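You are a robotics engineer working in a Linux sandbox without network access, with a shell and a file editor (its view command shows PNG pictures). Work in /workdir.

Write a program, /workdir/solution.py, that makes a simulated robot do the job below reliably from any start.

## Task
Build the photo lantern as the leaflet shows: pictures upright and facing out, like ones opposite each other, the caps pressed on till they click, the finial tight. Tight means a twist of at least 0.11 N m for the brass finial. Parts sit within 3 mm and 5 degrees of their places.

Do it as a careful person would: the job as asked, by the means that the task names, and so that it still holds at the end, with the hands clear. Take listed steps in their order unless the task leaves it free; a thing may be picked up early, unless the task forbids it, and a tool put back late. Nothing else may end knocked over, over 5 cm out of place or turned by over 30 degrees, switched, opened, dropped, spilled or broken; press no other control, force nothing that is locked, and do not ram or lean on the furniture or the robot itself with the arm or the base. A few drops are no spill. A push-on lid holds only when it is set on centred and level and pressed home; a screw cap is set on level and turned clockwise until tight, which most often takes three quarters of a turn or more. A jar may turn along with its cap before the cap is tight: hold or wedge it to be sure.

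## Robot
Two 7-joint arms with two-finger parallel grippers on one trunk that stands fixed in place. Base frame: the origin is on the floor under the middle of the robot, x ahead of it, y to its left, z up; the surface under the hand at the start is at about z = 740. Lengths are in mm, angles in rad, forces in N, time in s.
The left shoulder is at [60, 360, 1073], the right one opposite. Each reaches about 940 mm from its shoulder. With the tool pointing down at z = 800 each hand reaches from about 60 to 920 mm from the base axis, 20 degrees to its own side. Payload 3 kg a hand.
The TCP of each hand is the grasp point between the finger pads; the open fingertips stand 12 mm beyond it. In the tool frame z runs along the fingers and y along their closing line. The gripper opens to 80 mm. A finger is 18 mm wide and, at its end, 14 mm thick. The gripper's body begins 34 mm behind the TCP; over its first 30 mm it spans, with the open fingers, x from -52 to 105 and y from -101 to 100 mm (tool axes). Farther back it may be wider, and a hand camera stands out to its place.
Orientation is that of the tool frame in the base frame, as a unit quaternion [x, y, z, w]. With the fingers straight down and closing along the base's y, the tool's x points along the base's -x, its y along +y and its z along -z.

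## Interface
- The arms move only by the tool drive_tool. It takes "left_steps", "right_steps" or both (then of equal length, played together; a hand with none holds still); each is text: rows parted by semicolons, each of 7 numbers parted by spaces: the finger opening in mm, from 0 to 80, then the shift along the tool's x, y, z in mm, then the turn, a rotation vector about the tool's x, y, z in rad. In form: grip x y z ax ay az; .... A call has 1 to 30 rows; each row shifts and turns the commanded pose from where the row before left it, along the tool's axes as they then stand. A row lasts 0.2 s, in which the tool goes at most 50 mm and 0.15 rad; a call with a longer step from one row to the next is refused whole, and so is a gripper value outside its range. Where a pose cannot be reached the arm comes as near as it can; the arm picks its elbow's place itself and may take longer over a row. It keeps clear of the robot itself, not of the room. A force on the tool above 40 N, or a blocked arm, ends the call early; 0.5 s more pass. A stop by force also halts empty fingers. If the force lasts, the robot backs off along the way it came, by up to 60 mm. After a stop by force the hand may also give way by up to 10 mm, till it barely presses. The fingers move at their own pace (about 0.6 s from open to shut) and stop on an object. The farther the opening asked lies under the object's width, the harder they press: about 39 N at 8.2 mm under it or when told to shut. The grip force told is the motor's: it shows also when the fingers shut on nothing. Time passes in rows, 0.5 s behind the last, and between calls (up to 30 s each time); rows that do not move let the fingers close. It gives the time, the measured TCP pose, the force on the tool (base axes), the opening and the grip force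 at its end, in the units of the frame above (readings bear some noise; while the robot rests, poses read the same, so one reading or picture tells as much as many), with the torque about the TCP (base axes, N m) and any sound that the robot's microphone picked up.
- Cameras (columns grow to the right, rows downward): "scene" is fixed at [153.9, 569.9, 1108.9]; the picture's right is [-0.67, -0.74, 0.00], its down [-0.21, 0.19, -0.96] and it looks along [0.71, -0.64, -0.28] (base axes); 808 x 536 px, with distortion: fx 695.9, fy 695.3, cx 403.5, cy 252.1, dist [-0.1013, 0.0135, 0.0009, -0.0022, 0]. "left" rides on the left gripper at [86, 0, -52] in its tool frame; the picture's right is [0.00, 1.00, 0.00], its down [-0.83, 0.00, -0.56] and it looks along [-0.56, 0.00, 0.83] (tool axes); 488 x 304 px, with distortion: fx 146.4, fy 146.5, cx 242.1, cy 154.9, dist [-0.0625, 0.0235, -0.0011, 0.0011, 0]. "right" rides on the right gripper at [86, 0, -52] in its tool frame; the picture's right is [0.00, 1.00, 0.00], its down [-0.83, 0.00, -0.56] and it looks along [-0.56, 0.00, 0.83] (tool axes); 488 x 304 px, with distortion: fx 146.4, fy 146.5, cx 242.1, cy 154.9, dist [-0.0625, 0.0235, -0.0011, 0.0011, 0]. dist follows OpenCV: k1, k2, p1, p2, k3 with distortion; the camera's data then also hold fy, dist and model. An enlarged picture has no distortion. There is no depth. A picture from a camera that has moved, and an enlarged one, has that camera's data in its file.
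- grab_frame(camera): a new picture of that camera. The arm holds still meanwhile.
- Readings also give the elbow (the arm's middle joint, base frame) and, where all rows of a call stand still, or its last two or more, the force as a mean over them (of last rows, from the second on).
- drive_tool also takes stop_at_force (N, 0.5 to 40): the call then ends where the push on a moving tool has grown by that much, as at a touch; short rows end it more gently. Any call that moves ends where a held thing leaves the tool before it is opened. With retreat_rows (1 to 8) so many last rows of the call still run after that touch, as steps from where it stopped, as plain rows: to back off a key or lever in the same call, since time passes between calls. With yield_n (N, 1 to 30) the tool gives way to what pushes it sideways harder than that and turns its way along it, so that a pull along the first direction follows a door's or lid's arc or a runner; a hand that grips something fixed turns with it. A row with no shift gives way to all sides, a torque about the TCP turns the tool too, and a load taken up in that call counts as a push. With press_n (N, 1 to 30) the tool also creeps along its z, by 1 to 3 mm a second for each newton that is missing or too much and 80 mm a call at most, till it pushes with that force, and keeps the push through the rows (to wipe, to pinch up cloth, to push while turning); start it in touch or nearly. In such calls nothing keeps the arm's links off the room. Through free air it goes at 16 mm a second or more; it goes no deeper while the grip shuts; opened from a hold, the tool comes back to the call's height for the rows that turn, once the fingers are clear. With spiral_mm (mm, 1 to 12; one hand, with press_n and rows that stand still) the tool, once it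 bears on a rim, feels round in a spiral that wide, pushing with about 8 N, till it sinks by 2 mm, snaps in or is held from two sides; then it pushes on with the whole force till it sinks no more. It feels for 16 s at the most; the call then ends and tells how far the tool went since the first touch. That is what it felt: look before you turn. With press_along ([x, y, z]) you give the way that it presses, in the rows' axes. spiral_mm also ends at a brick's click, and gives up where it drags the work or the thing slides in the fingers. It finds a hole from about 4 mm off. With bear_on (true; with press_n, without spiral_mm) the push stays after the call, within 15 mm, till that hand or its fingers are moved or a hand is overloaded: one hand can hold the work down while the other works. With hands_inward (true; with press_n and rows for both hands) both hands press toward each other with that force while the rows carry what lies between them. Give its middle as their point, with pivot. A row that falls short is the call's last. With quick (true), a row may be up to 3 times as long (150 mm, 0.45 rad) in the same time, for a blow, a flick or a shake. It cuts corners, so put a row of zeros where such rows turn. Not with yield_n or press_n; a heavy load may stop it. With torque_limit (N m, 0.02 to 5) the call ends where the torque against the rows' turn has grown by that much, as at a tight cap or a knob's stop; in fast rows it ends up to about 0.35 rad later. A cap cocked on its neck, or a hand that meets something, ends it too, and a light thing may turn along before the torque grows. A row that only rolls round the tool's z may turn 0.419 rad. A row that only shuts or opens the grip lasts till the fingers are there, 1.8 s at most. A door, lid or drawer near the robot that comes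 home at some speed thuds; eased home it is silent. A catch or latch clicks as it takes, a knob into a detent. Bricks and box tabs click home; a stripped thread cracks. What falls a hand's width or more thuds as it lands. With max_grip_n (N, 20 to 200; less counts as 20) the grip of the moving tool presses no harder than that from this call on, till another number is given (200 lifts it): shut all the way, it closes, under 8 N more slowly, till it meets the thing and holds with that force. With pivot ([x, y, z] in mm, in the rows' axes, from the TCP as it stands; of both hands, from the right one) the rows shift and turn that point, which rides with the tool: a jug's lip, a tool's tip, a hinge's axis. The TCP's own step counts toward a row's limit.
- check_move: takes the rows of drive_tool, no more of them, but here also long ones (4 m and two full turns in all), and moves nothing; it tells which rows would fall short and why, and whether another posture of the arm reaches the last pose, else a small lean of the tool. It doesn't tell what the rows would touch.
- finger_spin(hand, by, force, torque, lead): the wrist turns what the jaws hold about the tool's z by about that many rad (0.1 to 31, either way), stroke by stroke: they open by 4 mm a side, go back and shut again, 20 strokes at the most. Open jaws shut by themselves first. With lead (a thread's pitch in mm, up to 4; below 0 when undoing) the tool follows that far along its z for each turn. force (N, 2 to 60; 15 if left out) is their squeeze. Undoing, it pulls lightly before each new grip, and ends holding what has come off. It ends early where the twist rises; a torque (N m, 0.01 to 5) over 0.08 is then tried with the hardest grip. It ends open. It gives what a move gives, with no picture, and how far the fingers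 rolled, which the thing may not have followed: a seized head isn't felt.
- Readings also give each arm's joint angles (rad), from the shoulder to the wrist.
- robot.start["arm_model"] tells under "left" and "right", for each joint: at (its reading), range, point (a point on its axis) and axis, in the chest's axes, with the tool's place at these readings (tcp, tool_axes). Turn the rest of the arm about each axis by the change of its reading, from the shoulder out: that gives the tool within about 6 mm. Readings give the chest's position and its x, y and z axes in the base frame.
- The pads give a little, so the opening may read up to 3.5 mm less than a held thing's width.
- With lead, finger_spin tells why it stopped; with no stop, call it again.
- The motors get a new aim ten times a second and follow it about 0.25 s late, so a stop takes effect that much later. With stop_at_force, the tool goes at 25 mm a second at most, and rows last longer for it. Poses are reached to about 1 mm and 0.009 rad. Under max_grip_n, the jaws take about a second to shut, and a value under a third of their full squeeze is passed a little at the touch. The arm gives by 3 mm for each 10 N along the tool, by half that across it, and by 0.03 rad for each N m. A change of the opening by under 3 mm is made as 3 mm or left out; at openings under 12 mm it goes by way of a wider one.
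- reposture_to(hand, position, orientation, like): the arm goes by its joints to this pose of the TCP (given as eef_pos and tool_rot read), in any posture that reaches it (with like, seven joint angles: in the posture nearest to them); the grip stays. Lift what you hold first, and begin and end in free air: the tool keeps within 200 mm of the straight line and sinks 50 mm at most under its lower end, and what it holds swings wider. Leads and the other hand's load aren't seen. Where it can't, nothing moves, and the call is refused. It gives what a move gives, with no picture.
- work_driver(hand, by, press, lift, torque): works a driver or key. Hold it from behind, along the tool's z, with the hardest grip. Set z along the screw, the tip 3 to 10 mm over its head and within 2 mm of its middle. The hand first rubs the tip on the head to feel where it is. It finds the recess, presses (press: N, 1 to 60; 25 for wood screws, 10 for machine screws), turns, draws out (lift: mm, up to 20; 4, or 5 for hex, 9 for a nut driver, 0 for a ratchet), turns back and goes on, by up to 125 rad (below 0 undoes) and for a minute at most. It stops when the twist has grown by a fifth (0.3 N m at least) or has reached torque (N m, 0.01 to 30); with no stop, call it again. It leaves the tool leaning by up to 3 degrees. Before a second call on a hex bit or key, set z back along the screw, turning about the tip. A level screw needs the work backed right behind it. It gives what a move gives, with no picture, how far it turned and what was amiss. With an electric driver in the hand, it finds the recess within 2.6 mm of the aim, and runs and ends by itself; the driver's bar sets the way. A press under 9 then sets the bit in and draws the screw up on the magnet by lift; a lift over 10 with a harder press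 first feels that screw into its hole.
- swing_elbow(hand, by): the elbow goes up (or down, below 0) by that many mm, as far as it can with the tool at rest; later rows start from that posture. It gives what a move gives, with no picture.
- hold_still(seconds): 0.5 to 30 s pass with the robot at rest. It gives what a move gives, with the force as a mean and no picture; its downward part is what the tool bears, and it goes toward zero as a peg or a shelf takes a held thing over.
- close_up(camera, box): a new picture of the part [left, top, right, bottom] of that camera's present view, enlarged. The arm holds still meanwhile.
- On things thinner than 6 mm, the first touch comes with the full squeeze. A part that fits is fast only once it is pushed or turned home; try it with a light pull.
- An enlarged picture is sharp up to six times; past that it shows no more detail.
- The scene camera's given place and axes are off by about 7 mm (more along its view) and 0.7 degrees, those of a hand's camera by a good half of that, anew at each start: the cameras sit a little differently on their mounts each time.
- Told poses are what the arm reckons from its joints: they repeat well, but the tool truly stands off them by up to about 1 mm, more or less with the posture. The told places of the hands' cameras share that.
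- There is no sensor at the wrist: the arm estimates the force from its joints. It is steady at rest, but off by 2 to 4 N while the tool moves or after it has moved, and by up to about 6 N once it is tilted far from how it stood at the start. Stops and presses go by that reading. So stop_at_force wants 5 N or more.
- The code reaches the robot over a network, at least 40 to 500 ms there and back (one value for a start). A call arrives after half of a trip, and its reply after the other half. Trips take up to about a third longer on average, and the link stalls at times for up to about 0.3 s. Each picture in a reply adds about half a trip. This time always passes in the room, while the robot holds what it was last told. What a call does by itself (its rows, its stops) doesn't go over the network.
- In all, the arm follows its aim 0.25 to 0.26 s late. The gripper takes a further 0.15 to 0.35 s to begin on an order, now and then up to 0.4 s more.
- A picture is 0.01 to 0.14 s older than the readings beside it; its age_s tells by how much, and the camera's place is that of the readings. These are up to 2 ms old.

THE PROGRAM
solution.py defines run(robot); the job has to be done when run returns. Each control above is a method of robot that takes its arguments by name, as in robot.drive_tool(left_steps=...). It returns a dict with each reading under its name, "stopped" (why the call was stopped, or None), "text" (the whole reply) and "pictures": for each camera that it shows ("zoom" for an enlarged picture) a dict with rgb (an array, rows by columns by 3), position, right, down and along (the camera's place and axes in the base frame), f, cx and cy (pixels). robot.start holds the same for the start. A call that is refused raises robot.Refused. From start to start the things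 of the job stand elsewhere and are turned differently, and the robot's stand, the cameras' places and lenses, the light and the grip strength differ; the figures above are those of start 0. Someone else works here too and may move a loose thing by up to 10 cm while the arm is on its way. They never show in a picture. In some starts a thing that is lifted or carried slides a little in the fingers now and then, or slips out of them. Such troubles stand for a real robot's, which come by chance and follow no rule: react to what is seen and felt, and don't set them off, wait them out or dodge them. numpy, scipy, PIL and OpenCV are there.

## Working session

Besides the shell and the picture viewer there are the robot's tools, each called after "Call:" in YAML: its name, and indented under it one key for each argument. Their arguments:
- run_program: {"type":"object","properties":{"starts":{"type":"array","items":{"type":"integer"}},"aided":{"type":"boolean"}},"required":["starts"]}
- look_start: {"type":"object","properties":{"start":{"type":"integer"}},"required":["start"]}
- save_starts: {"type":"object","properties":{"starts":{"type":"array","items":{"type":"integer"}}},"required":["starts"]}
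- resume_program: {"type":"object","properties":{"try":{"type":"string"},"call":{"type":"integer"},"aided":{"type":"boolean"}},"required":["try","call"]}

Start 0 reads:
t: 0.0
left_eef_pos: [524.2, 218.0, 1091.7]
left_tool_rot: [0.0, 1.0, 0.0, 0.0]
left_wrist_force: [0.0, 0.0, 0.0]
left_ft_torque: [0.0, 0.0, 0.0]
left_width: 80.1
left_grip_force: 0.1
left_joint angles: [0.183, -0.202, 0.106, 2.243, 0.024, 1.101, 0.278]
left_elbow: [74.8, 347.8, 1399.1]
right_eef_pos: [574.9, -221.6, 1056.8]
right_tool_rot: [0.0, 1.0, 0.0, 0.0]
right_wrist_force: [0.0, 0.0, 0.0]
right_ft_torque: [0.0, 0.0, 0.0]
right_width: 80.1
right_grip_force: 0.1
right_joint angles: [0.185, -0.028, 0.077, 2.14, 0.003, 1.028, 0.262]
right_elbow: [131.1, -339.9, 1390.9]
chest position: [0.1, -0.1, 1073.0]
chest axes: [[1.0, -0.0004, 0.0], [0.0004, 1.0, 0.0], [0.0, 0.0, 1.0]]
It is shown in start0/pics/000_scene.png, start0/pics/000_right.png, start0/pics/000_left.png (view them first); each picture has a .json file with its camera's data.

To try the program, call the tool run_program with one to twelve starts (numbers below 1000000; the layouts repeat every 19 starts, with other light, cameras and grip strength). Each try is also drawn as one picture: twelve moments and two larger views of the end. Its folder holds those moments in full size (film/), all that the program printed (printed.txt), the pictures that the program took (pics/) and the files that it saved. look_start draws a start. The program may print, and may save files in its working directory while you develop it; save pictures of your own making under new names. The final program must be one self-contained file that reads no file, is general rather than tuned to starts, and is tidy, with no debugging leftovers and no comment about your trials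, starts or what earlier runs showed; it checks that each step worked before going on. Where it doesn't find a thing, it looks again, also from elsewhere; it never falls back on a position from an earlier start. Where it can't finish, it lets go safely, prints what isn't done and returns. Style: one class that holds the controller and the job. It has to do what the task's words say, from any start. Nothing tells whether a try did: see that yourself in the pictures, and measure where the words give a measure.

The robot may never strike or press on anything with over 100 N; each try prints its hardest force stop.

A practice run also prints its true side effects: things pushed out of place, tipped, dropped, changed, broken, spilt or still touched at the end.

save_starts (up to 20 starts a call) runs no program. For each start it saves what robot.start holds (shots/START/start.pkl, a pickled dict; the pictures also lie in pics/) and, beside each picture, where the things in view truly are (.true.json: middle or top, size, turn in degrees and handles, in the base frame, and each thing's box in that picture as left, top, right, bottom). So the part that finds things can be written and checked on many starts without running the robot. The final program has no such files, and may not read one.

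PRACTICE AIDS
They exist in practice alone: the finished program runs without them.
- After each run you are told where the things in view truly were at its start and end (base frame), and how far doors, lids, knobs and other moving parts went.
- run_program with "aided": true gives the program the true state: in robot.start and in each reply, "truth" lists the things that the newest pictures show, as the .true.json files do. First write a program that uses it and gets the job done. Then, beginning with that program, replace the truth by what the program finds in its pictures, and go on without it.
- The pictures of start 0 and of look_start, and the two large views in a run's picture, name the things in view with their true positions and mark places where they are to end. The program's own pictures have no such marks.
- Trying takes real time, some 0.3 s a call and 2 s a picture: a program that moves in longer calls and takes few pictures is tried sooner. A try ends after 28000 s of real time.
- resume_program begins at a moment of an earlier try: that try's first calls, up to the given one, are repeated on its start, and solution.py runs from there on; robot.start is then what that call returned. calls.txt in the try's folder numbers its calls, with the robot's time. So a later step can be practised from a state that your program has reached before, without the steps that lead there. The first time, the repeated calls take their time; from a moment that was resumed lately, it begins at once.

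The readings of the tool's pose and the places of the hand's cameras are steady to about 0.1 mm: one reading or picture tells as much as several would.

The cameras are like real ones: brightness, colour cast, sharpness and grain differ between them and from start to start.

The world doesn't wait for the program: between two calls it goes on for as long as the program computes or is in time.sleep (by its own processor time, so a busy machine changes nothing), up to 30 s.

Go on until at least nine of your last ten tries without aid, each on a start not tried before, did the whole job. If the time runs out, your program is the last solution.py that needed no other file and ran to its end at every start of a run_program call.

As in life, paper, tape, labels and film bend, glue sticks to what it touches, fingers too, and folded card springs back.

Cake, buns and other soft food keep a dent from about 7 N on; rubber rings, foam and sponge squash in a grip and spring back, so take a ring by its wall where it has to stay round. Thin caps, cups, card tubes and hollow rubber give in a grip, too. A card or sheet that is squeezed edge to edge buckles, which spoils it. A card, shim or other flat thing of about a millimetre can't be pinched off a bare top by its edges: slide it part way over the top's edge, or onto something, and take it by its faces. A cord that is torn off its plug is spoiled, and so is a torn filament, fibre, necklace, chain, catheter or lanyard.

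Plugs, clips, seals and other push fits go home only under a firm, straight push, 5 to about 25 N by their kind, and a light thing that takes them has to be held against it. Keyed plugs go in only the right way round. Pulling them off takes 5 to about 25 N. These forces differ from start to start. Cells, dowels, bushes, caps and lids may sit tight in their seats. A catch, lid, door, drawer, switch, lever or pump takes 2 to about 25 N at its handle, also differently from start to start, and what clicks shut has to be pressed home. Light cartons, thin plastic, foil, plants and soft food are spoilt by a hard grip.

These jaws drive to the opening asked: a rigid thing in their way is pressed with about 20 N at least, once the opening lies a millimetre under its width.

```bash
cd /workdir; ls -laR . | head -50; cat start0/pics/*.json; nproc; free -g; python3 -c "import cv2, numpy, scipy; print(cv2.__version__, numpy.__version__, scipy.__version__)"
```

```text
.:
total 16
drwxr-xr-x  4 agent agent 4096 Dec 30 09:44 .
drwxr-xr-x 22 root  root  4096 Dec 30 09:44 ..
drwxr-xr-x  2 agent agent 4096 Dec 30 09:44 pics
drwxr-xr-x  3 agent agent 4096 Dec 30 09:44 start0

./pics:
total 8
drwxr-xr-x 2 agent agent 4096 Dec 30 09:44 .
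drwxr-xr-x 4 agent agent 4096 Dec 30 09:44 ..

./start0:
total 12
drwxr-xr-x 3 agent agent 4096 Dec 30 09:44 .
drwxr-xr-x 4 agent agent 4096 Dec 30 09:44 ..
drwxr-xr-x 2 agent agent 4096 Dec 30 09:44 pics

./start0/pics:
total 972
drwxr-xr-x 2 agent agent   4096 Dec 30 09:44 .
drwxr-xr-x 3 agent agent   4096 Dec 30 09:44 ..
-rw-r--r-- 1 agent agent    272 Jan  1  1970 000_left.json
-rw-r--r-- 1 agent agent 232977 Jan  1  1970 000_left.png
-rw-r--r-- 1 agent agent    274 Jan  1  1970 000_right.json
-rw-r--r-- 1 agent agent 206526 Jan  1  1970 000_right.png
-rw-r--r-- 1 agent agent    273 Jan  1  1970 000_scene.json
-rw-r--r-- 1 agent agent 531968 Jan  1  1970 000_scene.png
{"position": [438.6, 217.7, 1144.0], "right": [-0.0004, 1.0, 0.0008], "down": [0.8268, -0.0001, 0.5625], "along": [0.5625, 0.001, -0.8268], "f": 146.4, "cx": 242.1, "cy": 154.9, "fy": 146.5, "dist": [-0.0625, 0.0235, -0.0011, 0.0011, 0], "model": "radial", "age_s": 0.113}{"position": [489.9, -221.2, 1109.2], "right": [-0.0007, 1.0, 0.0014], "down": [0.8265, -0.0002, 0.5629], "along": [0.5629, 0.0015, -0.8265], "f": 146.4, "cx": 242.1, "cy": 154.9, "fy": 146.5, "dist": [-0.0625, 0.0235, -0.0011, 0.0011, 0], "model": "radial", "age_s": 0.126}{"position": [153.9, 569.9, 1108.9], "right": [-0.67, -0.7424, 0.0], "down": [-0.211, 0.1904, -0.9588], "along": [0.7118, -0.6424, -0.2842], "f": 695.9, "cx": 403.5, "cy": 252.1, "fy": 695.3, "dist": [-0.1013, 0.0135, 0.0009, -0.0022, 0], "model": "radial", "age_s": 0.119}2
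               total        used        free      shared  buff/cache   available
Mem:               3           0           3           0           0           3
Swap:              0           0           0
4.12.0 2.3.5 1.16.1
```

View /workdir/start0/pics/000_scene.png

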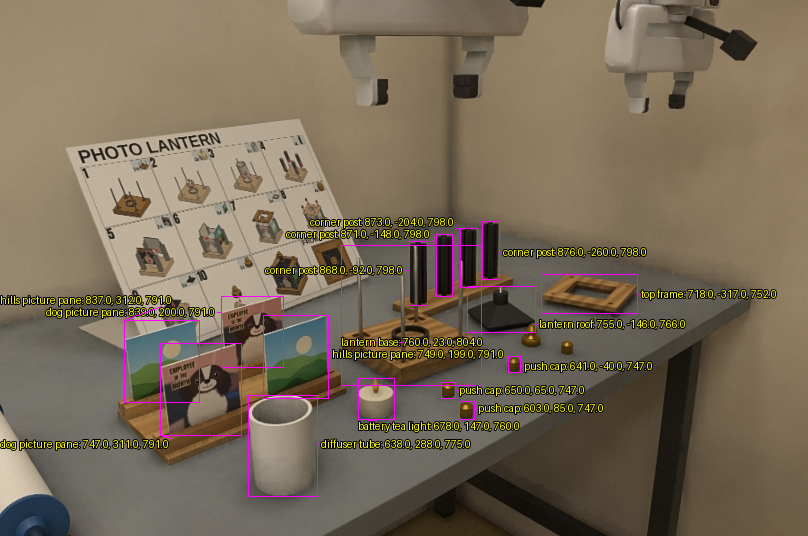

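View /workdir/start0/pics/000_right.png

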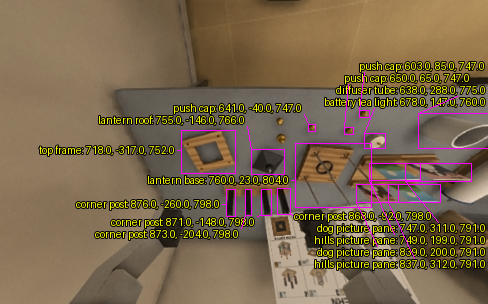

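View /workdir/start0/pics/000_left.png

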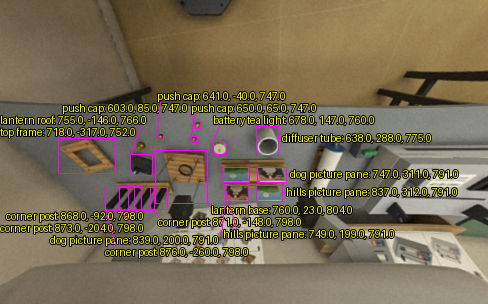

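Call:
save_starts:
  starts: [0,1,2,3,4,5,6,7,8,9,10,11,12,13,14,15,16,17,18]

```text
shots/0: start.pkl, pics/000_scene.true.json, pics/000_right.true.json, pics/000_left.true.json
shots/1: start.pkl, pics/000_scene.true.json, pics/000_right.true.json, pics/000_left.true.json
shots/2: start.pkl, pics/000_scene.true.json, pics/000_right.true.json, pics/000_left.true.json
shots/3: start.pkl, pics/000_scene.true.json, pics/000_right.true.json, pics/000_left.true.json
shots/4: start.pkl, pics/000_scene.true.json, pics/000_right.true.json, pics/000_left.true.json
shots/5: start.pkl, pics/000_scene.true.json, pics/000_right.true.json, pics/000_left.true.json
shots/6: start.pkl, pics/000_scene.true.json, pics/000_right.true.json, pics/000_left.true.json
shots/7: start.pkl, pics/000_scene.true.json, pics/000_right.true.json, pics/000_left.true.json
shots/8: start.pkl, pics/000_scene.true.json, pics/000_right.true.json, pics/000_left.true.json
shots/9: start.pkl, pics/000_scene.true.json, pics/000_right.true.json, pics/000_left.true.json
shots/10: start.pkl, pics/000_scene.true.json, pics/000_right.true.json, pics/000_left.true.json
shots/11: start.pkl, pics/000_scene.true.json, pics/000_right.true.json, pics/000_left.true.json
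shots/12: start.pkl, pics/000_scene.true.json, pics/000_right.true.json, pics/000_left.true.json
shots/13: start.pkl, pics/000_scene.true.json, pics/000_right.true.json, pics/000_left.true.json
shots/14: start.pkl, pics/000_scene.true.json, pics/000_right.true.json, pics/000_left.true.json
shots/15: start.pkl, pics/000_scene.true.json, pics/000_right.true.json, pics/000_left.true.json
shots/16: start.pkl, pics/000_scene.true.json, pics/000_right.true.json, pics/000_left.true.json
shots/17: start.pkl, pics/000_scene.true.json, pics/000_right.true.json, pics/000_left.true.json
shots/18: start.pkl, pics/000_scene.true.json, pics/000_right.true.json, pics/000_left.true.json
```

```bash
cd /workdir; ls -R shots | head -30; cat shots/0/pics/*scene*.true.json
```

```text
shots:
0
1
10
11
12
13
14
15
16
17
18
2
3
4
5
6
7
8
9

shots/0:
pics
start.pkl

shots/0/pics:
000_left.json
000_left.png
000_left.true.json
000_right.json
{"time_s": 0.0, "things": [{"name": "lantern base", "centre": [760.0, 23.0, 804.0], "size": [128.0, 128.0, 128.0], "yaw": -94.0, "tilt": 0, "foot_top_z": [740.0, 868.0], "box": [341, 245, 481, 385]}, {"name": "battery tea light", "centre": [678.0, 147.0, 760.0], "size": [38.0, 38.0, 39.0], "yaw": -170.0, "tilt": 0, "foot_top_z": [740.0, 779.0], "box": [358, 378, 394, 419]}, {"name": "diffuser tube", "centre": [638.0, 288.0, 775.0], "size": [56.0, 56.0, 70.0], "yaw": -160.0, "tilt": 0, "foot_top_z": [740.0, 810.0], "box": [248, 395, 317, 496]}, {"name": "top frame", "centre": [718.0, -317.0, 752.0], "size": [116.0, 116.0, 8.0], "yaw": -74.0, "tilt": 0, "foot_top_z": [748.0, 756.0], "box": [541, 274, 637, 313]}, {"name": "lantern roof", "centre": [755.0, -146.0, 766.0], "size": [73.0, 73.0, 53.0], "yaw": -112.0, "tilt": 0, "foot_top_z": [740.0, 793.0], "box":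 [467, 286, 535, 332]}, {"name": "corner post", "centre": [868.0, -92.0, 798.0], "size": [18.0, 18.0, 92.0], "yaw": -87.0, "tilt": 0, "foot_top_z": [752.0, 844.0], "box": [409, 241, 427, 305]}, {"name": "dog picture pane", "centre": [747.0, 311.0, 791.0], "size": [79.0, 2.0, 86.0], "yaw": -89.0, "tilt": 2, "foot_top_z": [748.0, 834.0], "box": [160, 343, 241, 435]}, {"name": "corner post", "centre": [871.0, -148.0, 798.0], "size": [18.0, 18.0, 92.0], "yaw": -87.0, "tilt": 0, "foot_top_z": [752.0, 844.0], "box": [436, 234, 452, 296]}, {"name": "hills picture pane", "centre": [749.0, 199.0, 791.0], "size": [79.0, 2.0, 86.0], "yaw": -89.0, "tilt": 2, "foot_top_z": [748.0, 834.0], "box": [263, 315, 328, 398]}, {"name": "corner post", "centre": [873.0, -204.0, 798.0], "size": [18.0, 18.0, 92.0], "yaw": -87.0, "tilt": 0, "foot_top_z": [752.0, 844.0], "box": [460, 228, 477, 287]}, {"name": "dog picture pane", "centre": [839.0, 200.0, 791.0], "size": [79.0, 2.0, 86.0], "yaw": -89.0, "tilt": 2, "foot_top_z": [748.0, 834.0], "box": [221, 296, 283, 367]}, {"name": "corner post", "centre": [876.0, -260.0, 798.0], "size": [18.0, 18.0, 92.0], "yaw": -87.0, "tilt": 0, "foot_top_z": [752.0, 844.0], "box": [482, 221, 499, 279]}, {"name": "hills picture pane", "centre": [837.0, 312.0, 791.0], "size": [79.0, 2.0, 86.0], "yaw": -89.0, "tilt": 2, "foot_top_z": [748.0, 834.0], "box": [124, 320, 199, 402]}, {"name": "push cap", "centre": [650.0, 65.0, 747.0], "size": [15.0, 15.0, 15.0], "yaw": 170.0, "tilt": 0, "foot_top_z": [740.0, 755.0], "box": [441, 382, 455, 398]}, {"name": "push cap", "centre": [603.0, 85.0, 747.0], "size": [15.0, 15.0, 15.0], "yaw": 170.0, "tilt": 0, "foot_top_z": [740.0, 755.0], "box": [459, 401, 474, 419]}, {"name": "push cap", "centre": [641.0, -40.0, 747.0], "size":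 [15.0, 15.0, 15.0], "yaw": 147.0, "tilt": 0, "foot_top_z": [740.0, 755.0], "box": [508, 356, 520, 372]}]}
```

```bash
cd /workdir; cat > show_truth.py <<'EOF'
import json,glob,sys
for s in range(19):
    seen={}
    for c in ['scene','left','right']:
        for t in json.load(open(f'shots/{s}/pics/000_{c}.true.json'))['things']:
            seen[(t['name'],tuple(t['centre']))]=t
    print('--- start',s)
    for k in sorted(seen):
        t=seen[k]; print('  ',t['name'],t['centre'],t['size'],t['yaw'],t['tilt'],t['foot_top_z'],{a:b for a,b in t.items() if a not in('name','centre','size','yaw','tilt','foot_top_z','box')} or '')
EOF
python3 show_truth.py | head -130
python3 - <<'EOF'
import pickle
d=pickle.load(open('/workdir/shots/0/start.pkl','rb'))
for k,v in d.items():
    if k=='pictures':
        for c,p in v.items(): print(c,{a:(b.shape if a=='rgb' else b) for a,b in p.items()})
    else: print(k,v)
EOF
```

```text
--- start 0
   battery tea light [678.0, 147.0, 760.0] [38.0, 38.0, 39.0] -170.0 0 [740.0, 779.0] 
   corner post [868.0, -92.0, 798.0] [18.0, 18.0, 92.0] -87.0 0 [752.0, 844.0] 
   corner post [871.0, -148.0, 798.0] [18.0, 18.0, 92.0] -87.0 0 [752.0, 844.0] 
   corner post [873.0, -204.0, 798.0] [18.0, 18.0, 92.0] -87.0 0 [752.0, 844.0] 
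   corner post [876.0, -260.0, 798.0] [18.0, 18.0, 92.0] -87.0 0 [752.0, 844.0] 
   diffuser tube [638.0, 288.0, 775.0] [56.0, 56.0, 70.0] -160.0 0 [740.0, 810.0] 
   dog picture pane [747.0, 311.0, 791.0] [79.0, 2.0, 86.0] -89.0 2 [748.0, 834.0] 
   dog picture pane [839.0, 200.0, 791.0] [79.0, 2.0, 86.0] -89.0 2 [748.0, 834.0] 
   hills picture pane [749.0, 199.0, 791.0] [79.0, 2.0, 86.0] -89.0 2 [748.0, 834.0] 
   hills picture pane [837.0, 312.0, 791.0] [79.0, 2.0, 86.0] -89.0 2 [748.0, 834.0] 
   lantern base [760.0, 23.0, 804.0] [128.0, 128.0, 128.0] -94.0 0 [740.0, 868.0] 
   lantern roof [755.0, -146.0, 766.0] [73.0, 73.0, 53.0] -112.0 0 [740.0, 793.0] 
   push cap [603.0, 85.0, 747.0] [15.0, 15.0, 15.0] 170.0 0 [740.0, 755.0] 
   push cap [641.0, -40.0, 747.0] [15.0, 15.0, 15.0] 147.0 0 [740.0, 755.0] 
   push cap [650.0, 65.0, 747.0] [15.0, 15.0, 15.0] 170.0 0 [740.0, 755.0] 
   top frame [718.0, -317.0, 752.0] [116.0, 116.0, 8.0] -74.0 0 [748.0, 756.0] 
--- start 1
   battery tea light [605.0, 171.0, 760.0] [38.0, 38.0, 39.0] -166.0 0 [740.0, 779.0] 
   corner post [857.0, -4.0, 798.0] [18.0, 18.0, 92.0] -80.0 0 [752.0, 844.0] 
   corner post [866.0, -60.0, 798.0] [18.0, 18.0, 92.0] -80.0 0 [752.0, 844.0] 
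   corner post [875.0, -115.0, 798.0] [18.0, 18.0, 92.0] -80.0 0 [752.0, 844.0] 
   corner post [884.0, -170.0, 798.0] [18.0, 18.0, 92.0] -80.0 0 [752.0, 844.0] 
   diffuser tube [651.0, 264.0, 775.0] [56.0, 56.0, 70.0] -147.0 0 [740.0, 810.0] 
   dog picture pane [751.0, 344.0, 791.0] [79.0, 2.0, 86.0] -88.0 2 [748.0, 834.0] 
   dog picture pane [845.0, 236.0, 791.0] [79.0, 2.0, 86.0] -88.0 2 [748.0, 834.0] 
   hills picture pane [755.0, 232.0, 791.0] [79.0, 2.0, 86.0] -88.0 2 [748.0, 834.0] 
   hills picture pane [841.0, 347.0, 791.0] [79.0, 2.0, 86.0] -88.0 2 [748.0, 834.0] 
   lantern base [719.0, 31.0, 804.0] [128.0, 128.0, 128.0] -91.0 0 [740.0, 868.0] 
   lantern roof [724.0, -103.0, 766.0] [73.0, 73.0, 53.0] -96.0 0 [740.0, 793.0] 
   push cap [596.0, -10.0, 747.0] [15.0, 15.0, 15.0] -177.0 0 [740.0, 755.0] 
   push cap [597.0, 77.0, 747.0] [15.0, 15.0, 15.0] -161.0 0 [740.0, 755.0] 
   push cap [597.0, 117.0, 747.0] [15.0, 15.0, 15.0] 177.0 0 [740.0, 755.0] 
   top frame [745.0, -329.0, 752.0] [116.0, 116.0, 8.0] -99.0 0 [748.0, 756.0] 
--- start 2
   battery tea light [615.0, 150.0, 760.0] [38.0, 38.0, 39.0] 175.0 0 [740.0, 779.0] 
   corner post [822.0, -315.0, 798.0] [18.0, 18.0, 92.0] -94.0 0 [752.0, 844.0] 
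   corner post [826.0, -259.0, 798.0] [18.0, 18.0, 92.0] -94.0 0 [752.0, 844.0] 
   corner post [830.0, -203.0, 798.0] [18.0, 18.0, 92.0] -94.0 0 [752.0, 844.0] 
   corner post [834.0, -147.0, 798.0] [18.0, 18.0, 92.0] -94.0 0 [752.0, 844.0] 
   diffuser tube [674.0, 252.0, 775.0] [56.0, 56.0, 70.0] -149.0 0 [740.0, 810.0] 
   dog picture pane [764.0, 304.0, 791.0] [79.0, 2.0, 86.0] -84.0 2 [748.0, 834.0] 
   dog picture pane [864.0, 201.0, 791.0] [79.0, 2.0, 86.0] -84.0 2 [748.0, 834.0] 
   hills picture pane [775.0, 193.0, 791.0] [79.0, 2.0, 86.0] -84.0 2 [748.0, 834.0] 
   hills picture pane [854.0, 313.0, 791.0] [79.0, 2.0, 86.0] -84.0 2 [748.0, 834.0] 
   lantern base [714.0, 31.0, 804.0] [128.0, 128.0, 128.0] -75.0 0 [740.0, 868.0] 
   lantern roof [733.0, -156.0, 766.0] [73.0, 73.0, 53.0] -90.0 0 [740.0, 793.0] 
   push cap [672.0, -73.0, 747.0] [15.0, 15.0, 15.0] -175.0 0 [740.0, 755.0] 
   push cap [676.0, 141.0, 747.0] [15.0, 15.0, 15.0] -164.0 0 [740.0, 755.0] 
   push cap [678.0, 174.0, 747.0] [15.0, 15.0, 15.0] -173.0 0 [740.0, 755.0] 
   top frame [698.0, -275.0, 752.0] [116.0, 116.0, 8.0] -100.0 0 [748.0, 756.0] 
--- start 3
   battery tea light [672.0, 150.0, 760.0] [38.0, 38.0, 39.0] 176.0 0 [740.0, 779.0] 
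   corner post [853.0, -223.0, 798.0] [18.0, 18.0, 92.0] -108.0 0 [752.0, 844.0] 
   corner post [871.0, -170.0, 798.0] [18.0, 18.0, 92.0] -108.0 0 [752.0, 844.0] 
   corner post [888.0, -117.0, 798.0] [18.0, 18.0, 92.0] -108.0 0 [752.0, 844.0] 
   corner post [906.0, -63.0, 798.0] [18.0, 18.0, 92.0] -108.0 0 [752.0, 844.0] 
   diffuser tube [671.0, 234.0, 775.0] [56.0, 56.0, 70.0] -173.0 0 [740.0, 810.0] 
   dog picture pane [766.0, 284.0, 791.0] [79.0, 2.0, 86.0] -69.0 2 [748.0, 834.0] 
   dog picture pane [890.0, 212.0, 791.0] [79.0, 2.0, 86.0] -69.0 2 [748.0, 834.0] 
   hills picture pane [806.0, 179.0, 791.0] [79.0, 2.0, 86.0] -69.0 2 [748.0, 834.0] 
   hills picture pane [850.0, 316.0, 791.0] [79.0, 2.0, 86.0] -69.0 2 [748.0, 834.0] 
   lantern base [714.0, 22.0, 804.0] [128.0, 128.0, 128.0] -103.0 0 [740.0, 868.0] 
   lantern roof [737.0, -119.0, 766.0] [73.0, 73.0, 53.0] -86.0 0 [740.0, 793.0] 
   push cap [574.0, 38.0, 747.0] [15.0, 15.0, 15.0] -175.0 0 [740.0, 755.0] 
   push cap [599.0, -5.0, 747.0] [15.0, 15.0, 15.0] 173.0 0 [740.0, 755.0] 
   push cap [601.0, 99.0, 747.0] [15.0, 15.0, 15.0] 173.0 0 [740.0, 755.0] 
   top frame [689.0, -274.0, 752.0] [116.0, 116.0, 8.0] -116.0 0 [748.0, 756.0] 
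--- start 4
   battery tea light [666.0, 213.0, 760.0] [38.0, 38.0, 39.0] -168.0 0 [740.0, 779.0] 
   corner post [823.0, -326.0, 798.0] [18.0, 18.0, 92.0] -96.0 0 [752.0, 844.0] 
   corner post [829.0, -271.0, 798.0] [18.0, 18.0, 92.0] -96.0 0 [752.0, 844.0] 
   corner post [835.0, -215.0, 798.0] [18.0, 18.0, 92.0] -96.0 0 [752.0, 844.0] 
   corner post [841.0, -159.0, 798.0] [18.0, 18.0, 92.0] -96.0 0 [752.0, 844.0] 
   diffuser tube [658.0, 301.0, 775.0] [56.0, 56.0, 70.0] 176.0 0 [740.0, 810.0] 
   dog picture pane [779.0, 309.0, 791.0] [79.0, 2.0, 86.0] -89.0 2 [748.0, 834.0] 
   dog picture pane [870.0, 198.0, 791.0] [79.0, 2.0, 86.0] -89.0 2 [748.0, 834.0] 
   hills picture pane [780.0, 197.0, 791.0] [79.0, 2.0, 86.0] -89.0 2 [748.0, 834.0] 
   hills picture pane [869.0, 310.0, 791.0] [79.0, 2.0, 86.0] -89.0 2 [748.0, 834.0] 
   lantern base [763.0, 20.0, 804.0] [128.0, 128.0, 128.0] -59.0 0 [740.0, 868.0] 
   lantern roof [707.0, -161.0, 766.0] [73.0, 73.0, 53.0] -87.0 0 [740.0, 793.0] 
   push cap [635.0, 1.0, 747.0] [15.0, 15.0, 15.0] 150.0 0 [740.0, 755.0] 
   push cap [644.0, 91.0, 747.0] [15.0, 15.0, 15.0] 162.0 0 [740.0, 755.0] 
   push cap [649.0, -78.0, 747.0] [15.0, 15.0, 15.0] -168.0 0 [740.0, 755.0] 
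   top frame [675.0, -298.0, 752.0] [116.0, 116.0, 8.0] -82.0 0 [748.0, 756.0] 
--- start 5
   battery tea light [624.0, 144.0, 760.0] [38.0, 38.0, 39.0] -164.0 0 [740.0, 779.0] 
   corner post [875.0, -282.0, 798.0] [18.0, 18.0, 92.0] -91.0 0 [752.0, 844.0] 
   corner post [876.0, -226.0, 798.0] [18.0, 18.0, 92.0] -91.0 0 [752.0, 844.0] 
   corner post [876.0, -170.0, 798.0] [18.0, 18.0, 92.0] -91.0 0 [752.0, 844.0] 
   corner post [877.0, -114.0, 798.0] [18.0, 18.0, 92.0] -91.0 0 [752.0, 844.0] 
   diffuser tube [658.0, 301.0, 775.0] [56.0, 56.0, 70.0] -177.0 0 [740.0, 810.0] 
   dog picture pane [761.0, 324.0, 791.0] [79.0, 2.0, 86.0] -97.0 2 [748.0, 834.0] 
   dog picture pane [837.0, 202.0, 791.0] [79.0, 2.0, 86.0] -97.0 2 [748.0, 834.0] 
   hills picture pane [748.0, 213.0, 791.0] [79.0, 2.0, 86.0] -97.0 2 [748.0, 834.0] 
   hills picture pane [851.0, 314.0, 791.0] [79.0, 2.0, 86.0] -97.0 2 [748.0, 834.0] 
   lantern base [730.0, 14.0, 804.0] [128.0, 128.0, 128.0] -66.0 0 [740.0, 868.0] 
   lantern roof [768.0, -151.0, 766.0] [73.0, 73.0, 53.0] -109.0 0 [740.0, 793.0] 
   push cap [573.0, 28.0, 747.0] [15.0, 15.0, 15.0] -179.0 0 [740.0, 755.0] 
   push cap [582.0, 65.0, 747.0] [15.0, 15.0, 15.0] -155.0 0 [740.0, 755.0] 
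   push cap [583.0, -8.0, 747.0] [15.0, 15.0, 15.0] 160.0 0 [740.0, 755.0] 
   top frame [630.0, -258.0, 752.0] [116.0, 116.0, 8.0] -86.0 0 [748.0, 756.0] 
--- start 6
   battery tea light [680.0, 176.0, 760.0] [38.0, 38.0, 39.0] -168.0 0 [740.0, 779.0] 
   corner post [827.0, -78.0, 798.0] [18.0, 18.0, 92.0] -84.0 0 [752.0, 844.0] 
   corner post [833.0, -134.0, 798.0] [18.0, 18.0, 92.0] -84.0 0 [752.0, 844.0] 
   corner post [839.0, -190.0, 798.0] [18.0, 18.0, 92.0] -84.0 0 [752.0, 844.0] 
   corner post [845.0, -245.0, 798.0] [18.0, 18.0, 92.0] -84.0 0 [752.0, 844.0] 
   diffuser tube [671.0, 267.0, 775.0] [56.0, 56.0, 70.0] -169.0 0 [740.0, 810.0] 
   dog picture pane [742.0, 308.0, 791.0] [79.0, 2.0, 86.0] -89.0 2 [748.0, 834.0] 
   dog picture pane [835.0, 198.0, 791.0] [79.0, 2.0, 86.0] -89.0 2 [748.0, 834.0] 
   hills picture pane [745.0, 196.0, 791.0] [79.0, 2.0, 86.0] -89.0 2 [748.0, 834.0] 
   hills picture pane [832.0, 310.0, 791.0] [79.0, 2.0, 86.0] -89.0 2 [748.0, 834.0] 
   lantern base [707.0, 35.0, 804.0] [128.0, 128.0, 128.0] -97.0 0 [740.0, 868.0] 
   lantern roof [721.0, -162.0, 766.0] [73.0, 73.0, 53.0] -84.0 0 [740.0, 793.0] 
   push cap [579.0, 4.0, 747.0] [15.0, 15.0, 15.0] 161.0 0 [740.0, 755.0] 
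   push cap [591.0, 82.0, 747.0] [15.0, 15.0, 15.0] 161.0 0 [740.0, 755.0] 
   push cap [596.0, 47.0, 747.0] [15.0, 15.0, 15.0] 152.0 0 [740.0, 755.0] 
   top frame [680.0, -286.0, 752.0] [116.0, 116.0, 8.0] -99.0 0 [748.0, 756.0] 
--- start 7
   battery tea light [637.0, 172.0, 760.0] [38.0, 38.0, 39.0] 172.0 0 [740.0, 779.0] 
   corner post [835.0, -317.0, 798.0] [18.0, 18.0, 92.0] -93.0 0 [752.0, 844.0] 
   corner post [838.0, -261.0, 798.0] [18.0, 18.0, 92.0] -93.0 0 [752.0, 844.0] 
   corner post [840.0, -205.0, 798.0] [18.0, 18.0, 92.0] -93.0 0 [752.0, 844.0] 
   corner post [843.0, -149.0, 798.0] [18.0, 18.0, 92.0] -93.0 0 [752.0, 844.0] 
   diffuser tube [626.0, 250.0, 775.0] [56.0, 56.0, 70.0] -159.0 0 [740.0, 810.0] 
   dog picture pane [749.0, 326.0, 791.0] [79.0, 2.0, 86.0] -80.0 2 [748.0, 834.0] 
   dog picture pane [858.0, 232.0, 791.0] [79.0, 2.0, 86.0] -80.0 2 [748.0, 834.0] 
   hills picture pane [770.0, 216.0, 791.0] [79.0, 2.0, 86.0] -80.0 2 [748.0, 834.0] 
   hills picture pane [838.0, 343.0, 791.0] [79.0, 2.0, 86.0] -80.0 2 [748.0, 834.0] 
stopped None
text t: 0.0
left_eef_pos: [524.2, 218.0, 1091.7]
left_tool_rot: [0.0, 1.0, 0.0, 0.0]
left_wrist_force: [0.0, 0.0, 0.0]
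left_ft_torque: [0.0, 0.0, 0.0]
left_width: 80.1
left_grip_force: 0.1
left_joint angles: [0.183, -0.202, 0.106, 2.243, 0.024, 1.101, 0.278]
left_elbow: [74.8, 347.8, 1399.1]
right_eef_pos: [574.9, -221.6, 1056.8]
right_tool_rot: [0.0, 1.0, 0.0, 0.0]
right_wrist_force: [0.0, 0.0, 0.0]
right_ft_torque: [0.0, 0.0, 0.0]
right_width: 80.1
right_grip_force: 0.1
right_joint angles: [0.185, -0.028, 0.077, 2.14, 0.003, 1.028, 0.262]
right_elbow: [131.1, -339.9, 1390.9]
chest position: [0.1, -0.1, 1073.0]
chest axes: [[1.0, -0.0004, 0.0], [0.0004, 1.0, 0.0], [0.0, 0.0, 1.0]]
t 0.0
left_eef_pos [524.2, 218.0, 1091.7]
left_tool_rot [0.0, 1.0, 0.0, 0.0]
left_wrist_force [0.0, 0.0, 0.0]
left_ft_torque [0.0, 0.0, 0.0]
left_width 80.1
left_grip_force 0.1
left_joint angles [0.183, -0.202, 0.106, 2.243, 0.024, 1.101, 0.278]
left_elbow [74.8, 347.8, 1399.1]
right_eef_pos [574.9, -221.6, 1056.8]
right_tool_rot [0.0, 1.0, 0.0, 0.0]
right_wrist_force [0.0, 0.0, 0.0]
right_ft_torque [0.0, 0.0, 0.0]
right_width 80.1
right_grip_force 0.1
right_joint angles [0.185, -0.028, 0.077, 2.14, 0.003, 1.028, 0.262]
right_elbow [131.1, -339.9, 1390.9]
chest position [0.1, -0.1, 1073.0]
chest axes [[1.0, -0.0004, 0.0], [0.0004, 1.0, 0.0], [0.0, 0.0, 1.0]]
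scene {'position': array([ 153.9,  569.9, 1108.9]), 'right': array([-0.67  , -0.7424,  0.    ]), 'down': array([-0.211 ,  0.1904, -0.9588]), 'along': array([ 0.7118, -0.6424, -0.2842]), 'f': 695.9, 'cx': 403.5, 'cy': 252.1, 'fy': 695.3, 'dist': array([-0.1013,  0.0135,  0.0009, -0.0022,  0.    ]), 'model': 'radial', 'age_s': 0.119, 'rgb': (536, 808, 3)}
right {'position': array([ 489.9, -221.2, 1109.2]), 'right': array([-7.0e-04,  1.0e+00,  1.4e-03]), 'down': array([ 8.265e-01, -2.000e-04,  5.629e-01]), 'along': array([ 0.5629,  0.0015, -0.8265]), 'f': 146.4, 'cx': 242.1, 'cy': 154.9, 'fy': 146.5, 'dist': array([-0.0625,  0.0235, -0.0011,  0.0011,  0.    ]), 'model': 'radial', 'age_s': 0.126, 'rgb': (304, 488, 3)}
left {'position': array([ 438.6,  217.7, 1144. ]), 'right': array([-4.e-04,  1.e+00,  8.e-04]), 'down': array([ 8.268e-01, -1.000e-04,  5.625e-01]), 'along': array([ 0.5625,  0.001 , -0.8268]), 'f': 146.4, 'cx': 242.1, 'cy': 154.9, 'fy': 146.5, 'dist': array([-0.0625,  0.0235, -0.0011,  0.0011,  0.    ]), 'model': 'radial', 'age_s': 0.113, 'rgb': (304, 488, 3)}
arm_model {'left': {'at': [0.18413, -0.20263, 0.10612, 2.2424, 0.02391, 1.10095, 0.27681], 'range': [[-2.86234, 2.86234], [-1.72788, 1.72788], [-2.86234, 2.86234], [0.10472, 3.03687], [-2.86234, 2.86234], [-0.57596, 3.12414], [-3.64774, 2.07694]], 'point': [[60.0, 360.0, 0.0], [60.0, 360.0, 0.0], [-2.5, 371.6, 309.5], [74.9, 348.3, 326.0], [439.6, 242.5, 225.7], [439.6, 242.5, 225.7], [524.2, 218.5, 118.7]], 'axis': [[0.0, 0.0, -1.0], [0.183, 0.9831, 0.0], [0.1978, -0.0368, -0.9795], [0.284, 0.9586, 0.0213], [-0.8576, 0.244, 0.4529], [0.2736, 0.9618, -0.0001], [0.0001, 0.0001, 1.0]], 'slides': [False, False, False, False, False, False, False], 'tcp': [524.2, 218.4, 18.7], 'tool_axes': [[-1.0, 0.0003, 0.0001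], [0.0003, 1.0, -0.0001], [-0.0001, -0.0001, -1.0]]}, 'right': {'at': [0.18553, -0.02758, 0.07732, 2.1403, 0.00262, 1.02852, 0.26145], 'range': [[-2.86234, 2.86234], [-1.72788, 1.72788], [-2.86234, 2.86234], [0.10472, 3.03687], [-2.86234, 2.86234], [-0.57596, 3.12414], [-3.64774, 2.07694]], 'point': [[60.0, -360.0, 0.0], [60.0, -360.0, 0.0], [51.4, -361.6, 315.9], [131.1, -340.2, 318.1], [489.9, -243.9, 190.7], [489.9, -243.9, 190.7], [574.9, -221.1, 83.8]], 'axis': [[0.0, 0.0, 1.0], [-0.1844, 0.9828, 0.0], [-0.0271, -0.0051, 0.9996], [-0.2598, 0.9657, -0.0021], [0.8276, 0.2215, -0.5158], [-0.2585, 0.966, 0.0001], [0.0002, 0.0002, -1.0]], 'slides': [False, False, False, False, False, False, False], 'tcp': [575.0, -221.1, -16.2], 'tool_axes': [[-1.0, 0.0, -0.0002], [0.0, 1.0, 0.0002], [0.0002, 0.0002, -1.0]]}}Traceback (most recent call last):
  File "/workdir/show_truth.py", line 9, in <module>
    t=seen[k]; print('  ',t['name'],t['centre'],t['size'],t['yaw'],t['tilt'],t['foot_top_z'],{a:b for a,b in t.items() if a not in('name','centre','size','yaw','tilt','foot_top_z','box')} or '')
               ~~~~~^^^^^^^^^^^^^^^^^^^^^^^^^^^^^^^^^^^^^^^^^^^^^^^^^^^^^^^^^^^^^^^^^^^^^^^^^^^^^^^^^^^^^^^^^^^^^^^^^^^^^^^^^^^^^^^^^^^^^^^^^^^^^^^^^^^^^^^^^^^^^^^^^^^^^^^^^^^^^^^^^^^^^^^^^^^^^^
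BrokenPipeError: [Errno 32] Broken pipe
```

```bash
cd /workdir; cat > solution.py <<'EOF'
def run(robot):
    for box in ([60,110,210,230],[170,110,320,230],[90,200,240,320],[200,180,350,300],[100,250,270,350],[60,110,360,350],
                [335,240,490,390],[390,210,530,320],[460,260,650,360],[420,320,590,430],[110,285,350,470],[240,370,400,500]):
        r = robot.close_up(camera="scene", box=box)
        p = r["pictures"]["zoom"]
        print({k:(v.shape if k=='rgb' else v) for k,v in p.items()})
    print(r["text"])
EOF
python3 show_truth.py | grep -E "start|base|roof|frame|tube|light"  | awk '{printf "%s\n",$0}' | cut -c1-90 | sed -n 43,120p
```

```text
--- start 7
   battery tea light [637.0, 172.0, 760.0] [38.0, 38.0, 39.0] 172.0 0 [740.0, 779.0] 
   diffuser tube [626.0, 250.0, 775.0] [56.0, 56.0, 70.0] -159.0 0 [740.0, 810.0] 
   lantern base [757.0, 31.0, 804.0] [128.0, 128.0, 128.0] -109.0 0 [740.0, 868.0] 
   lantern roof [734.0, -139.0, 766.0] [73.0, 73.0, 53.0] -59.0 0 [740.0, 793.0] 
   top frame [676.0, -264.0, 752.0] [116.0, 116.0, 8.0] -92.0 0 [748.0, 756.0] 
--- start 8
   battery tea light [618.0, 186.0, 760.0] [38.0, 38.0, 39.0] 171.0 0 [740.0, 779.0] 
   diffuser tube [669.0, 280.0, 775.0] [56.0, 56.0, 70.0] 166.0 0 [740.0, 810.0] 
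   lantern base [753.0, 25.0, 804.0] [128.0, 128.0, 128.0] -61.0 0 [740.0, 868.0] 
   lantern roof [778.0, -160.0, 766.0] [73.0, 73.0, 53.0] -92.0 0 [740.0, 793.0] 
   top frame [685.0, -318.0, 752.0] [116.0, 116.0, 8.0] -81.0 0 [748.0, 756.0] 
--- start 9
   battery tea light [700.0, 131.0, 760.0] [38.0, 38.0, 39.0] 168.0 0 [740.0, 779.0] 
   diffuser tube [676.0, 290.0, 775.0] [56.0, 56.0, 70.0] 159.0 0 [740.0, 810.0] 
   lantern base [714.0, 14.0, 804.0] [128.0, 128.0, 128.0] -75.0 0 [740.0, 868.0] 
   lantern roof [723.0, -135.0, 766.0] [73.0, 73.0, 53.0] -106.0 0 [740.0, 793.0] 
   top frame [714.0, -313.0, 752.0] [116.0, 116.0, 8.0] -77.0 0 [748.0, 756.0] 
--- start 10
   battery tea light [631.0, 158.0, 760.0] [38.0, 38.0, 39.0] 150.0 0 [740.0, 779.0] 
   diffuser tube [647.0, 237.0, 775.0] [56.0, 56.0, 70.0] 152.0 0 [740.0, 810.0] 
   lantern base [710.0, 24.0, 804.0] [128.0, 128.0, 128.0] -75.0 0 [740.0, 868.0] 
   lantern roof [707.0, -122.0, 766.0] [73.0, 73.0, 53.0] -82.0 0 [740.0, 793.0] 
   top frame [664.0, -265.0, 752.0] [116.0, 116.0, 8.0] -72.0 0 [748.0, 756.0] 
--- start 11
   battery tea light [676.0, 151.0, 760.0] [38.0, 38.0, 39.0] -154.0 0 [740.0, 779.0] 
   diffuser tube [615.0, 251.0, 775.0] [56.0, 56.0, 70.0] -164.0 0 [740.0, 810.0] 
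   lantern base [720.0, 22.0, 804.0] [128.0, 128.0, 128.0] -108.0 0 [740.0, 868.0] 
   lantern roof [723.0, -132.0, 766.0] [73.0, 73.0, 53.0] -85.0 0 [740.0, 793.0] 
   top frame [690.0, -321.0, 752.0] [116.0, 116.0, 8.0] -62.0 0 [748.0, 756.0] 
--- start 12
   battery tea light [648.0, 155.0, 760.0] [38.0, 38.0, 39.0] -162.0 0 [740.0, 779.0] 
   diffuser tube [649.0, 264.0, 775.0] [56.0, 56.0, 70.0] 175.0 0 [740.0, 810.0] 
   lantern base [762.0, 5.0, 804.0] [128.0, 128.0, 128.0] -74.0 0 [740.0, 868.0] 
   lantern roof [741.0, -159.0, 766.0] [73.0, 73.0, 53.0] -86.0 0 [740.0, 793.0] 
   top frame [692.0, -301.0, 752.0] [116.0, 116.0, 8.0] -89.0 0 [748.0, 756.0] 
--- start 13
   battery tea light [609.0, 181.0, 760.0] [38.0, 38.0, 39.0] 166.0 0 [740.0, 779.0] 
   diffuser tube [655.0, 266.0, 775.0] [56.0, 56.0, 70.0] 161.0 0 [740.0, 810.0] 
   lantern base [708.0, 31.0, 804.0] [128.0, 128.0, 128.0] -92.0 0 [740.0, 868.0] 
   lantern roof [718.0, -104.0, 766.0] [73.0, 73.0, 53.0] -76.0 0 [740.0, 793.0] 
   top frame [717.0, -324.0, 752.0] [116.0, 116.0, 8.0] -63.0 0 [748.0, 756.0] 
--- start 14
   battery tea light [648.0, 144.0, 760.0] [38.0, 38.0, 39.0] -170.0 0 [740.0, 779.0] 
   diffuser tube [607.0, 237.0, 775.0] [56.0, 56.0, 70.0] -166.0 0 [740.0, 810.0] 
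   lantern base [737.0, 7.0, 804.0] [128.0, 128.0, 128.0] -88.0 0 [740.0, 868.0] 
   lantern roof [777.0, -163.0, 766.0] [73.0, 73.0, 53.0] -97.0 0 [740.0, 793.0] 
   top frame [725.0, -311.0, 752.0] [116.0, 116.0, 8.0] -62.0 0 [748.0, 756.0] 
--- start 15
   battery tea light [707.0, 171.0, 760.0] [38.0, 38.0, 39.0] -144.0 0 [740.0, 779.0] 
   diffuser tube [682.0, 283.0, 775.0] [56.0, 56.0, 70.0] 175.0 0 [740.0, 810.0] 
   lantern base [766.0, 2.0, 804.0] [128.0, 128.0, 128.0] -86.0 0 [740.0, 868.0] 
   lantern roof [740.0, -128.0, 766.0] [73.0, 73.0, 53.0] -90.0 0 [740.0, 793.0] 
   top frame [676.0, -261.0, 752.0] [116.0, 116.0, 8.0] -112.0 0 [748.0, 756.0] 
--- start 16
   battery tea light [626.0, 158.0, 760.0] [38.0, 38.0, 39.0] 173.0 0 [740.0, 779.0] 
   diffuser tube [627.0, 291.0, 775.0] [56.0, 56.0, 70.0] -168.0 0 [740.0, 810.0] 
   lantern base [759.0, -2.0, 804.0] [128.0, 128.0, 128.0] -94.0 0 [740.0, 868.0] 
   lantern roof [754.0, -137.0, 766.0] [73.0, 73.0, 53.0] -87.0 0 [740.0, 793.0] 
   top frame [671.0, -270.0, 752.0] [116.0, 116.0, 8.0] -89.0 0 [748.0, 756.0] 
--- start 17
   battery tea light [644.0, 169.0, 760.0] [38.0, 38.0, 39.0] 169.0 0 [740.0, 779.0] 
   diffuser tube [666.0, 268.0, 775.0] [56.0, 56.0, 70.0] -170.0 0 [740.0, 810.0] 
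   lantern base [709.0, 45.0, 804.0] [128.0, 128.0, 128.0] -96.0 0 [740.0, 868.0] 
   lantern roof [732.0, -120.0, 766.0] [73.0, 73.0, 53.0] -91.0 0 [740.0, 793.0] 
   top frame [701.0, -262.0, 752.0] [116.0, 116.0, 8.0] -86.0 0 [748.0, 756.0] 
--- start 18
   battery tea light [635.0, 167.0, 760.0] [38.0, 38.0, 39.0] -175.0 0 [740.0, 779.0] 
   diffuser tube [635.0, 256.0, 775.0] [56.0, 56.0, 70.0] -168.0 0 [740.0, 810.0] 
   lantern base [731.0, 38.0, 804.0] [128.0, 128.0, 128.0] -87.0 0 [740.0, 868.0] 
   lantern roof [760.0, -102.0, 766.0] [73.0, 73.0, 53.0] -97.0 0 [740.0, 793.0] 
   top frame [770.0, -305.0, 752.0] [116.0, 116.0, 8.0] -97.0 0 [748.0, 756.0] 
```

Call:
run_program:
  starts: [0]

```text
start 0: the program ran to its end; ended at 2 s after 12 calls; force stops 0; side effects: none; picture: runs/002_start0/film.png
truly, at the start (base frame, mm): lantern base middle [760.0, 23.0, 804.0], turned -94.0 degrees; battery tea light middle [678.0, 147.0, 760.0], turned -170.0 degrees; diffuser tube middle [638.0, 288.0, 775.0], turned -160.0 degrees; top frame middle [718.0, -317.0, 752.0], turned -74.0 degrees; lantern roof middle [755.0, -146.0, 766.0], turned -112.0 degrees; corner post middle [868.0, -92.0, 798.0], turned -87.0 degrees; dog picture pane middle [747.0, 311.0, 791.0], turned -89.0 degrees; corner post middle [871.0, -148.0, 798.0], turned -87.0 degrees; hills picture pane middle [749.0, 199.0, 791.0], turned -89.0 degrees; corner post middle [873.0, -204.0, 798.0], turned -87.0 degrees; dog picture pane middle [839.0, 200.0, 791.0], turned -89.0 degrees; corner post middle [876.0, -260.0, 798.0], turned -87.0 degrees; hills picture pane middle [837.0, 312.0, 791.0], turned -89.0 degrees; push cap middle [650.0, 65.0, 747.0],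 turned 170.0 degrees; push cap middle [603.0, 85.0, 747.0], turned 170.0 degrees; push cap middle [641.0, -40.0, 747.0], turned 147.0 degrees
truly, at the end (base frame, mm): lantern base middle [760.0, 23.0, 804.0], turned -94.0 degrees; battery tea light middle [678.0, 147.0, 760.0], turned -170.0 degrees; diffuser tube middle [638.0, 288.0, 775.0], turned -160.0 degrees; top frame middle [718.0, -317.0, 752.0], turned -74.0 degrees; lantern roof middle [755.0, -146.0, 766.0], turned -112.0 degrees; corner post middle [868.0, -92.0, 798.0], turned -87.0 degrees; dog picture pane middle [747.0, 311.0, 791.0], turned -89.0 degrees; corner post middle [871.0, -148.0, 798.0], turned -87.0 degrees; hills picture pane middle [749.0, 199.0, 791.0], turned -89.0 degrees; corner post middle [873.0, -204.0, 798.0], turned -87.0 degrees; dog picture pane middle [839.0, 200.0, 791.0], turned -89.0 degrees; corner post middle [876.0, -260.0, 798.0], turned -87.0 degrees; hills picture pane middle [837.0, 312.0, 791.0], turned -89.0 degrees; push cap middle [650.0, 65.0, 747.0], turned 170.0 degrees; push cap middle [603.0, 85.0, 747.0], turned 170.0 degrees; push cap middle [641.0, -40.0, 747.0], turned 147.0 degrees
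0.1904, -0.9588]), 'along': array([ 0.7118, -0.6424, -0.2842]), 'f': 3060.5, 'cx': 1467.3, 'cy': 234.2, 'age_s': 0.104, 'rgb': (539, 808, 3)}
{'position': array([ 153.9,  569.9, 1108.9]), 'right': array([-0.67  , -0.7424,  0.    ]), 'down': array([-0.211 ,  0.1904, -0.9588]), 'along': array([ 0.7118, -0.6424, -0.2842]), 'f': 3097.1, 'cx': 979.6, 'cy': 324.0, 'age_s': 0.134, 'rgb': (539, 808, 3)}
{'position': array([ 153.9,  569.9, 1108.9]), 'right': array([-0.67  , -0.7424,  0.    ]), 'down': array([-0.211 ,  0.1904, -0.9588]), 'along': array([ 0.7118, -0.6424, -0.2842]), 'f': 3207.4, 'cx': 1424.6, 'cy': 44.5, 'age_s': 0.13, 'rgb': (539, 808, 3)}
{'position': array([ 153.9,  569.9, 1108.9]), 'right': array([-0.67  , -0.7424,  0.    ]), 'down': array([-0.211 ,  0.1904, -0.9588]), 'along': array([ 0.7118, -0.6424, -0.2842]), 'f': 1519.6, 'cx': 836.5, 'cy': 319.7, 'age_s': 0.126, 'rgb': (539, 808, 3)}
{'position': array([ 153.9,  569.9, 1108.9]), 'right': array([-0.67  , -0.7424,  0.    ]), 'down': array([-0.211 ,  0.1904, -0.9588]), 'along': array([ 0.7118, -0.6424, -0.2842]), 'f': 2484.4, 'cx': 371.1, 'cy': 43.2, 'age_s': 0.123, 'rgb': (539, 808, 3)}
{'position': array([ 153.9,  569.9, 1108.9]), 'right': array([-0.67  , -0.7424,  0.    ]), 'down': array([-0.211 ,  0.1904, -0.9588]), 'along': array([ 0.7118, -0.6424, -0.2842]), 'f': 3388.3, 'cx': 127.1, 'cy': 206.1, 'age_s': 0.132, 'rgb': (539, 808, 3)}
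{'position': array([ 153.9,  569.9, 1108.9]), 'right': array([-0.67  , -0.7424,  0.    ]), 'down': array([-0.211 ,  0.1904, -0.9588]), 'along': array([ 0.7118, -0.6424, -0.2842]), 'f': 2892.4, 'cx': -235.1, 'cy': 24.8, 'age_s': 0.128, 'rgb': (539, 808, 3)}
{'position': array([ 153.9,  569.9, 1108.9]), 'right': array([-0.67  , -0.7424,  0.    ]), 'down': array([-0.211 ,  0.1904, -0.9588]), 'along': array([ 0.7118, -0.6424, -0.2842]), 'f': 3251.0, 'cx': -77.5, 'cy': -311.6, 'age_s': 0.115, 'rgb': (539, 808, 3)}
{'position': array([ 153.9,  569.9, 1108.9]), 'right': array([-0.67  , -0.7424,  0.    ]), 'down': array([-0.211 ,  0.1904, -0.9588]), 'along': array([ 0.7118, -0.6424, -0.2842]), 'f': 1964.9, 'cx': 904.1, 'cy': -93.1, 'age_s': 0.134, 'rgb': (539, 808, 3)}
{'position': array([ 153.9,  569.9, 1108.9]), 'right': array([-0.67  , -0.7424,  0.    ]), 'down': array([-0.211 ,  0.1904, -0.9588]), 'along': array([ 0.7118, -0.6424, -0.2842]), 'f': 2798.1, 'cx': 744.3, 'cy': -475.8, 'age_s': 0.13, 'rgb': (539, 808, 3)}
4.02 times; it has an f, cx and cy of its own
```

```bash
cd /workdir; ls runs/002_start0 runs/002_start0/pics; cat runs/002_start0/calls.txt; python3 - <<'EOF'
import cv2,glob,numpy as np
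fs=sorted(glob.glob('/workdir/runs/002_start0/pics/*zoom*.png'))
im=[cv2.imread(f) for f in fs]
print([i.shape for i in im])
cv2.imwrite('/tmp/a.png',np.vstack([np.hstack(im[0:2]),np.hstack(im[2:4])]))
cv2.imwrite('/tmp/b.png',np.vstack([np.hstack(im[4:6]),np.hstack(im[6:8])]))
cv2.imwrite('/tmp/c.png',np.vstack([np.hstack(im[8:10]),np.hstack(im[10:12])]))
EOF
```

```text
runs/002_start0:
calls.txt
film
film.png
pics
printed.txt
solution.py

runs/002_start0/pics:
000_left.json
000_left.png
000_right.json
000_right.png
000_scene.json
000_scene.png
001_zoom.json
001_zoom.png
002_zoom.json
002_zoom.png
003_zoom.json
003_zoom.png
004_zoom.json
004_zoom.png
005_zoom.json
005_zoom.png
006_zoom.json
006_zoom.png
007_zoom.json
007_zoom.png
008_zoom.json
008_zoom.png
009_zoom.json
009_zoom.png
010_zoom.json
010_zoom.png
011_zoom.json
011_zoom.png
012_zoom.json
012_zoom.png
1 0.1 s close_up
2 0.2 s close_up
3 0.3 s close_up
4 0.5 s close_up
5 0.6 s close_up
6 0.7 s close_up
7 0.8 s close_up
8 0.9 s close_up
9 1.1 s close_up
10 1.2 s close_up
11 1.3 s close_up
12 1.4 s close_up
[(539, 808, 3), (539, 808, 3), (539, 808, 3), (539, 808, 3), (539, 808, 3), (539, 808, 3), (539, 808, 3), (539, 808, 3), (539, 808, 3), (539, 808, 3), (539, 808, 3), (539, 808, 3)]
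```

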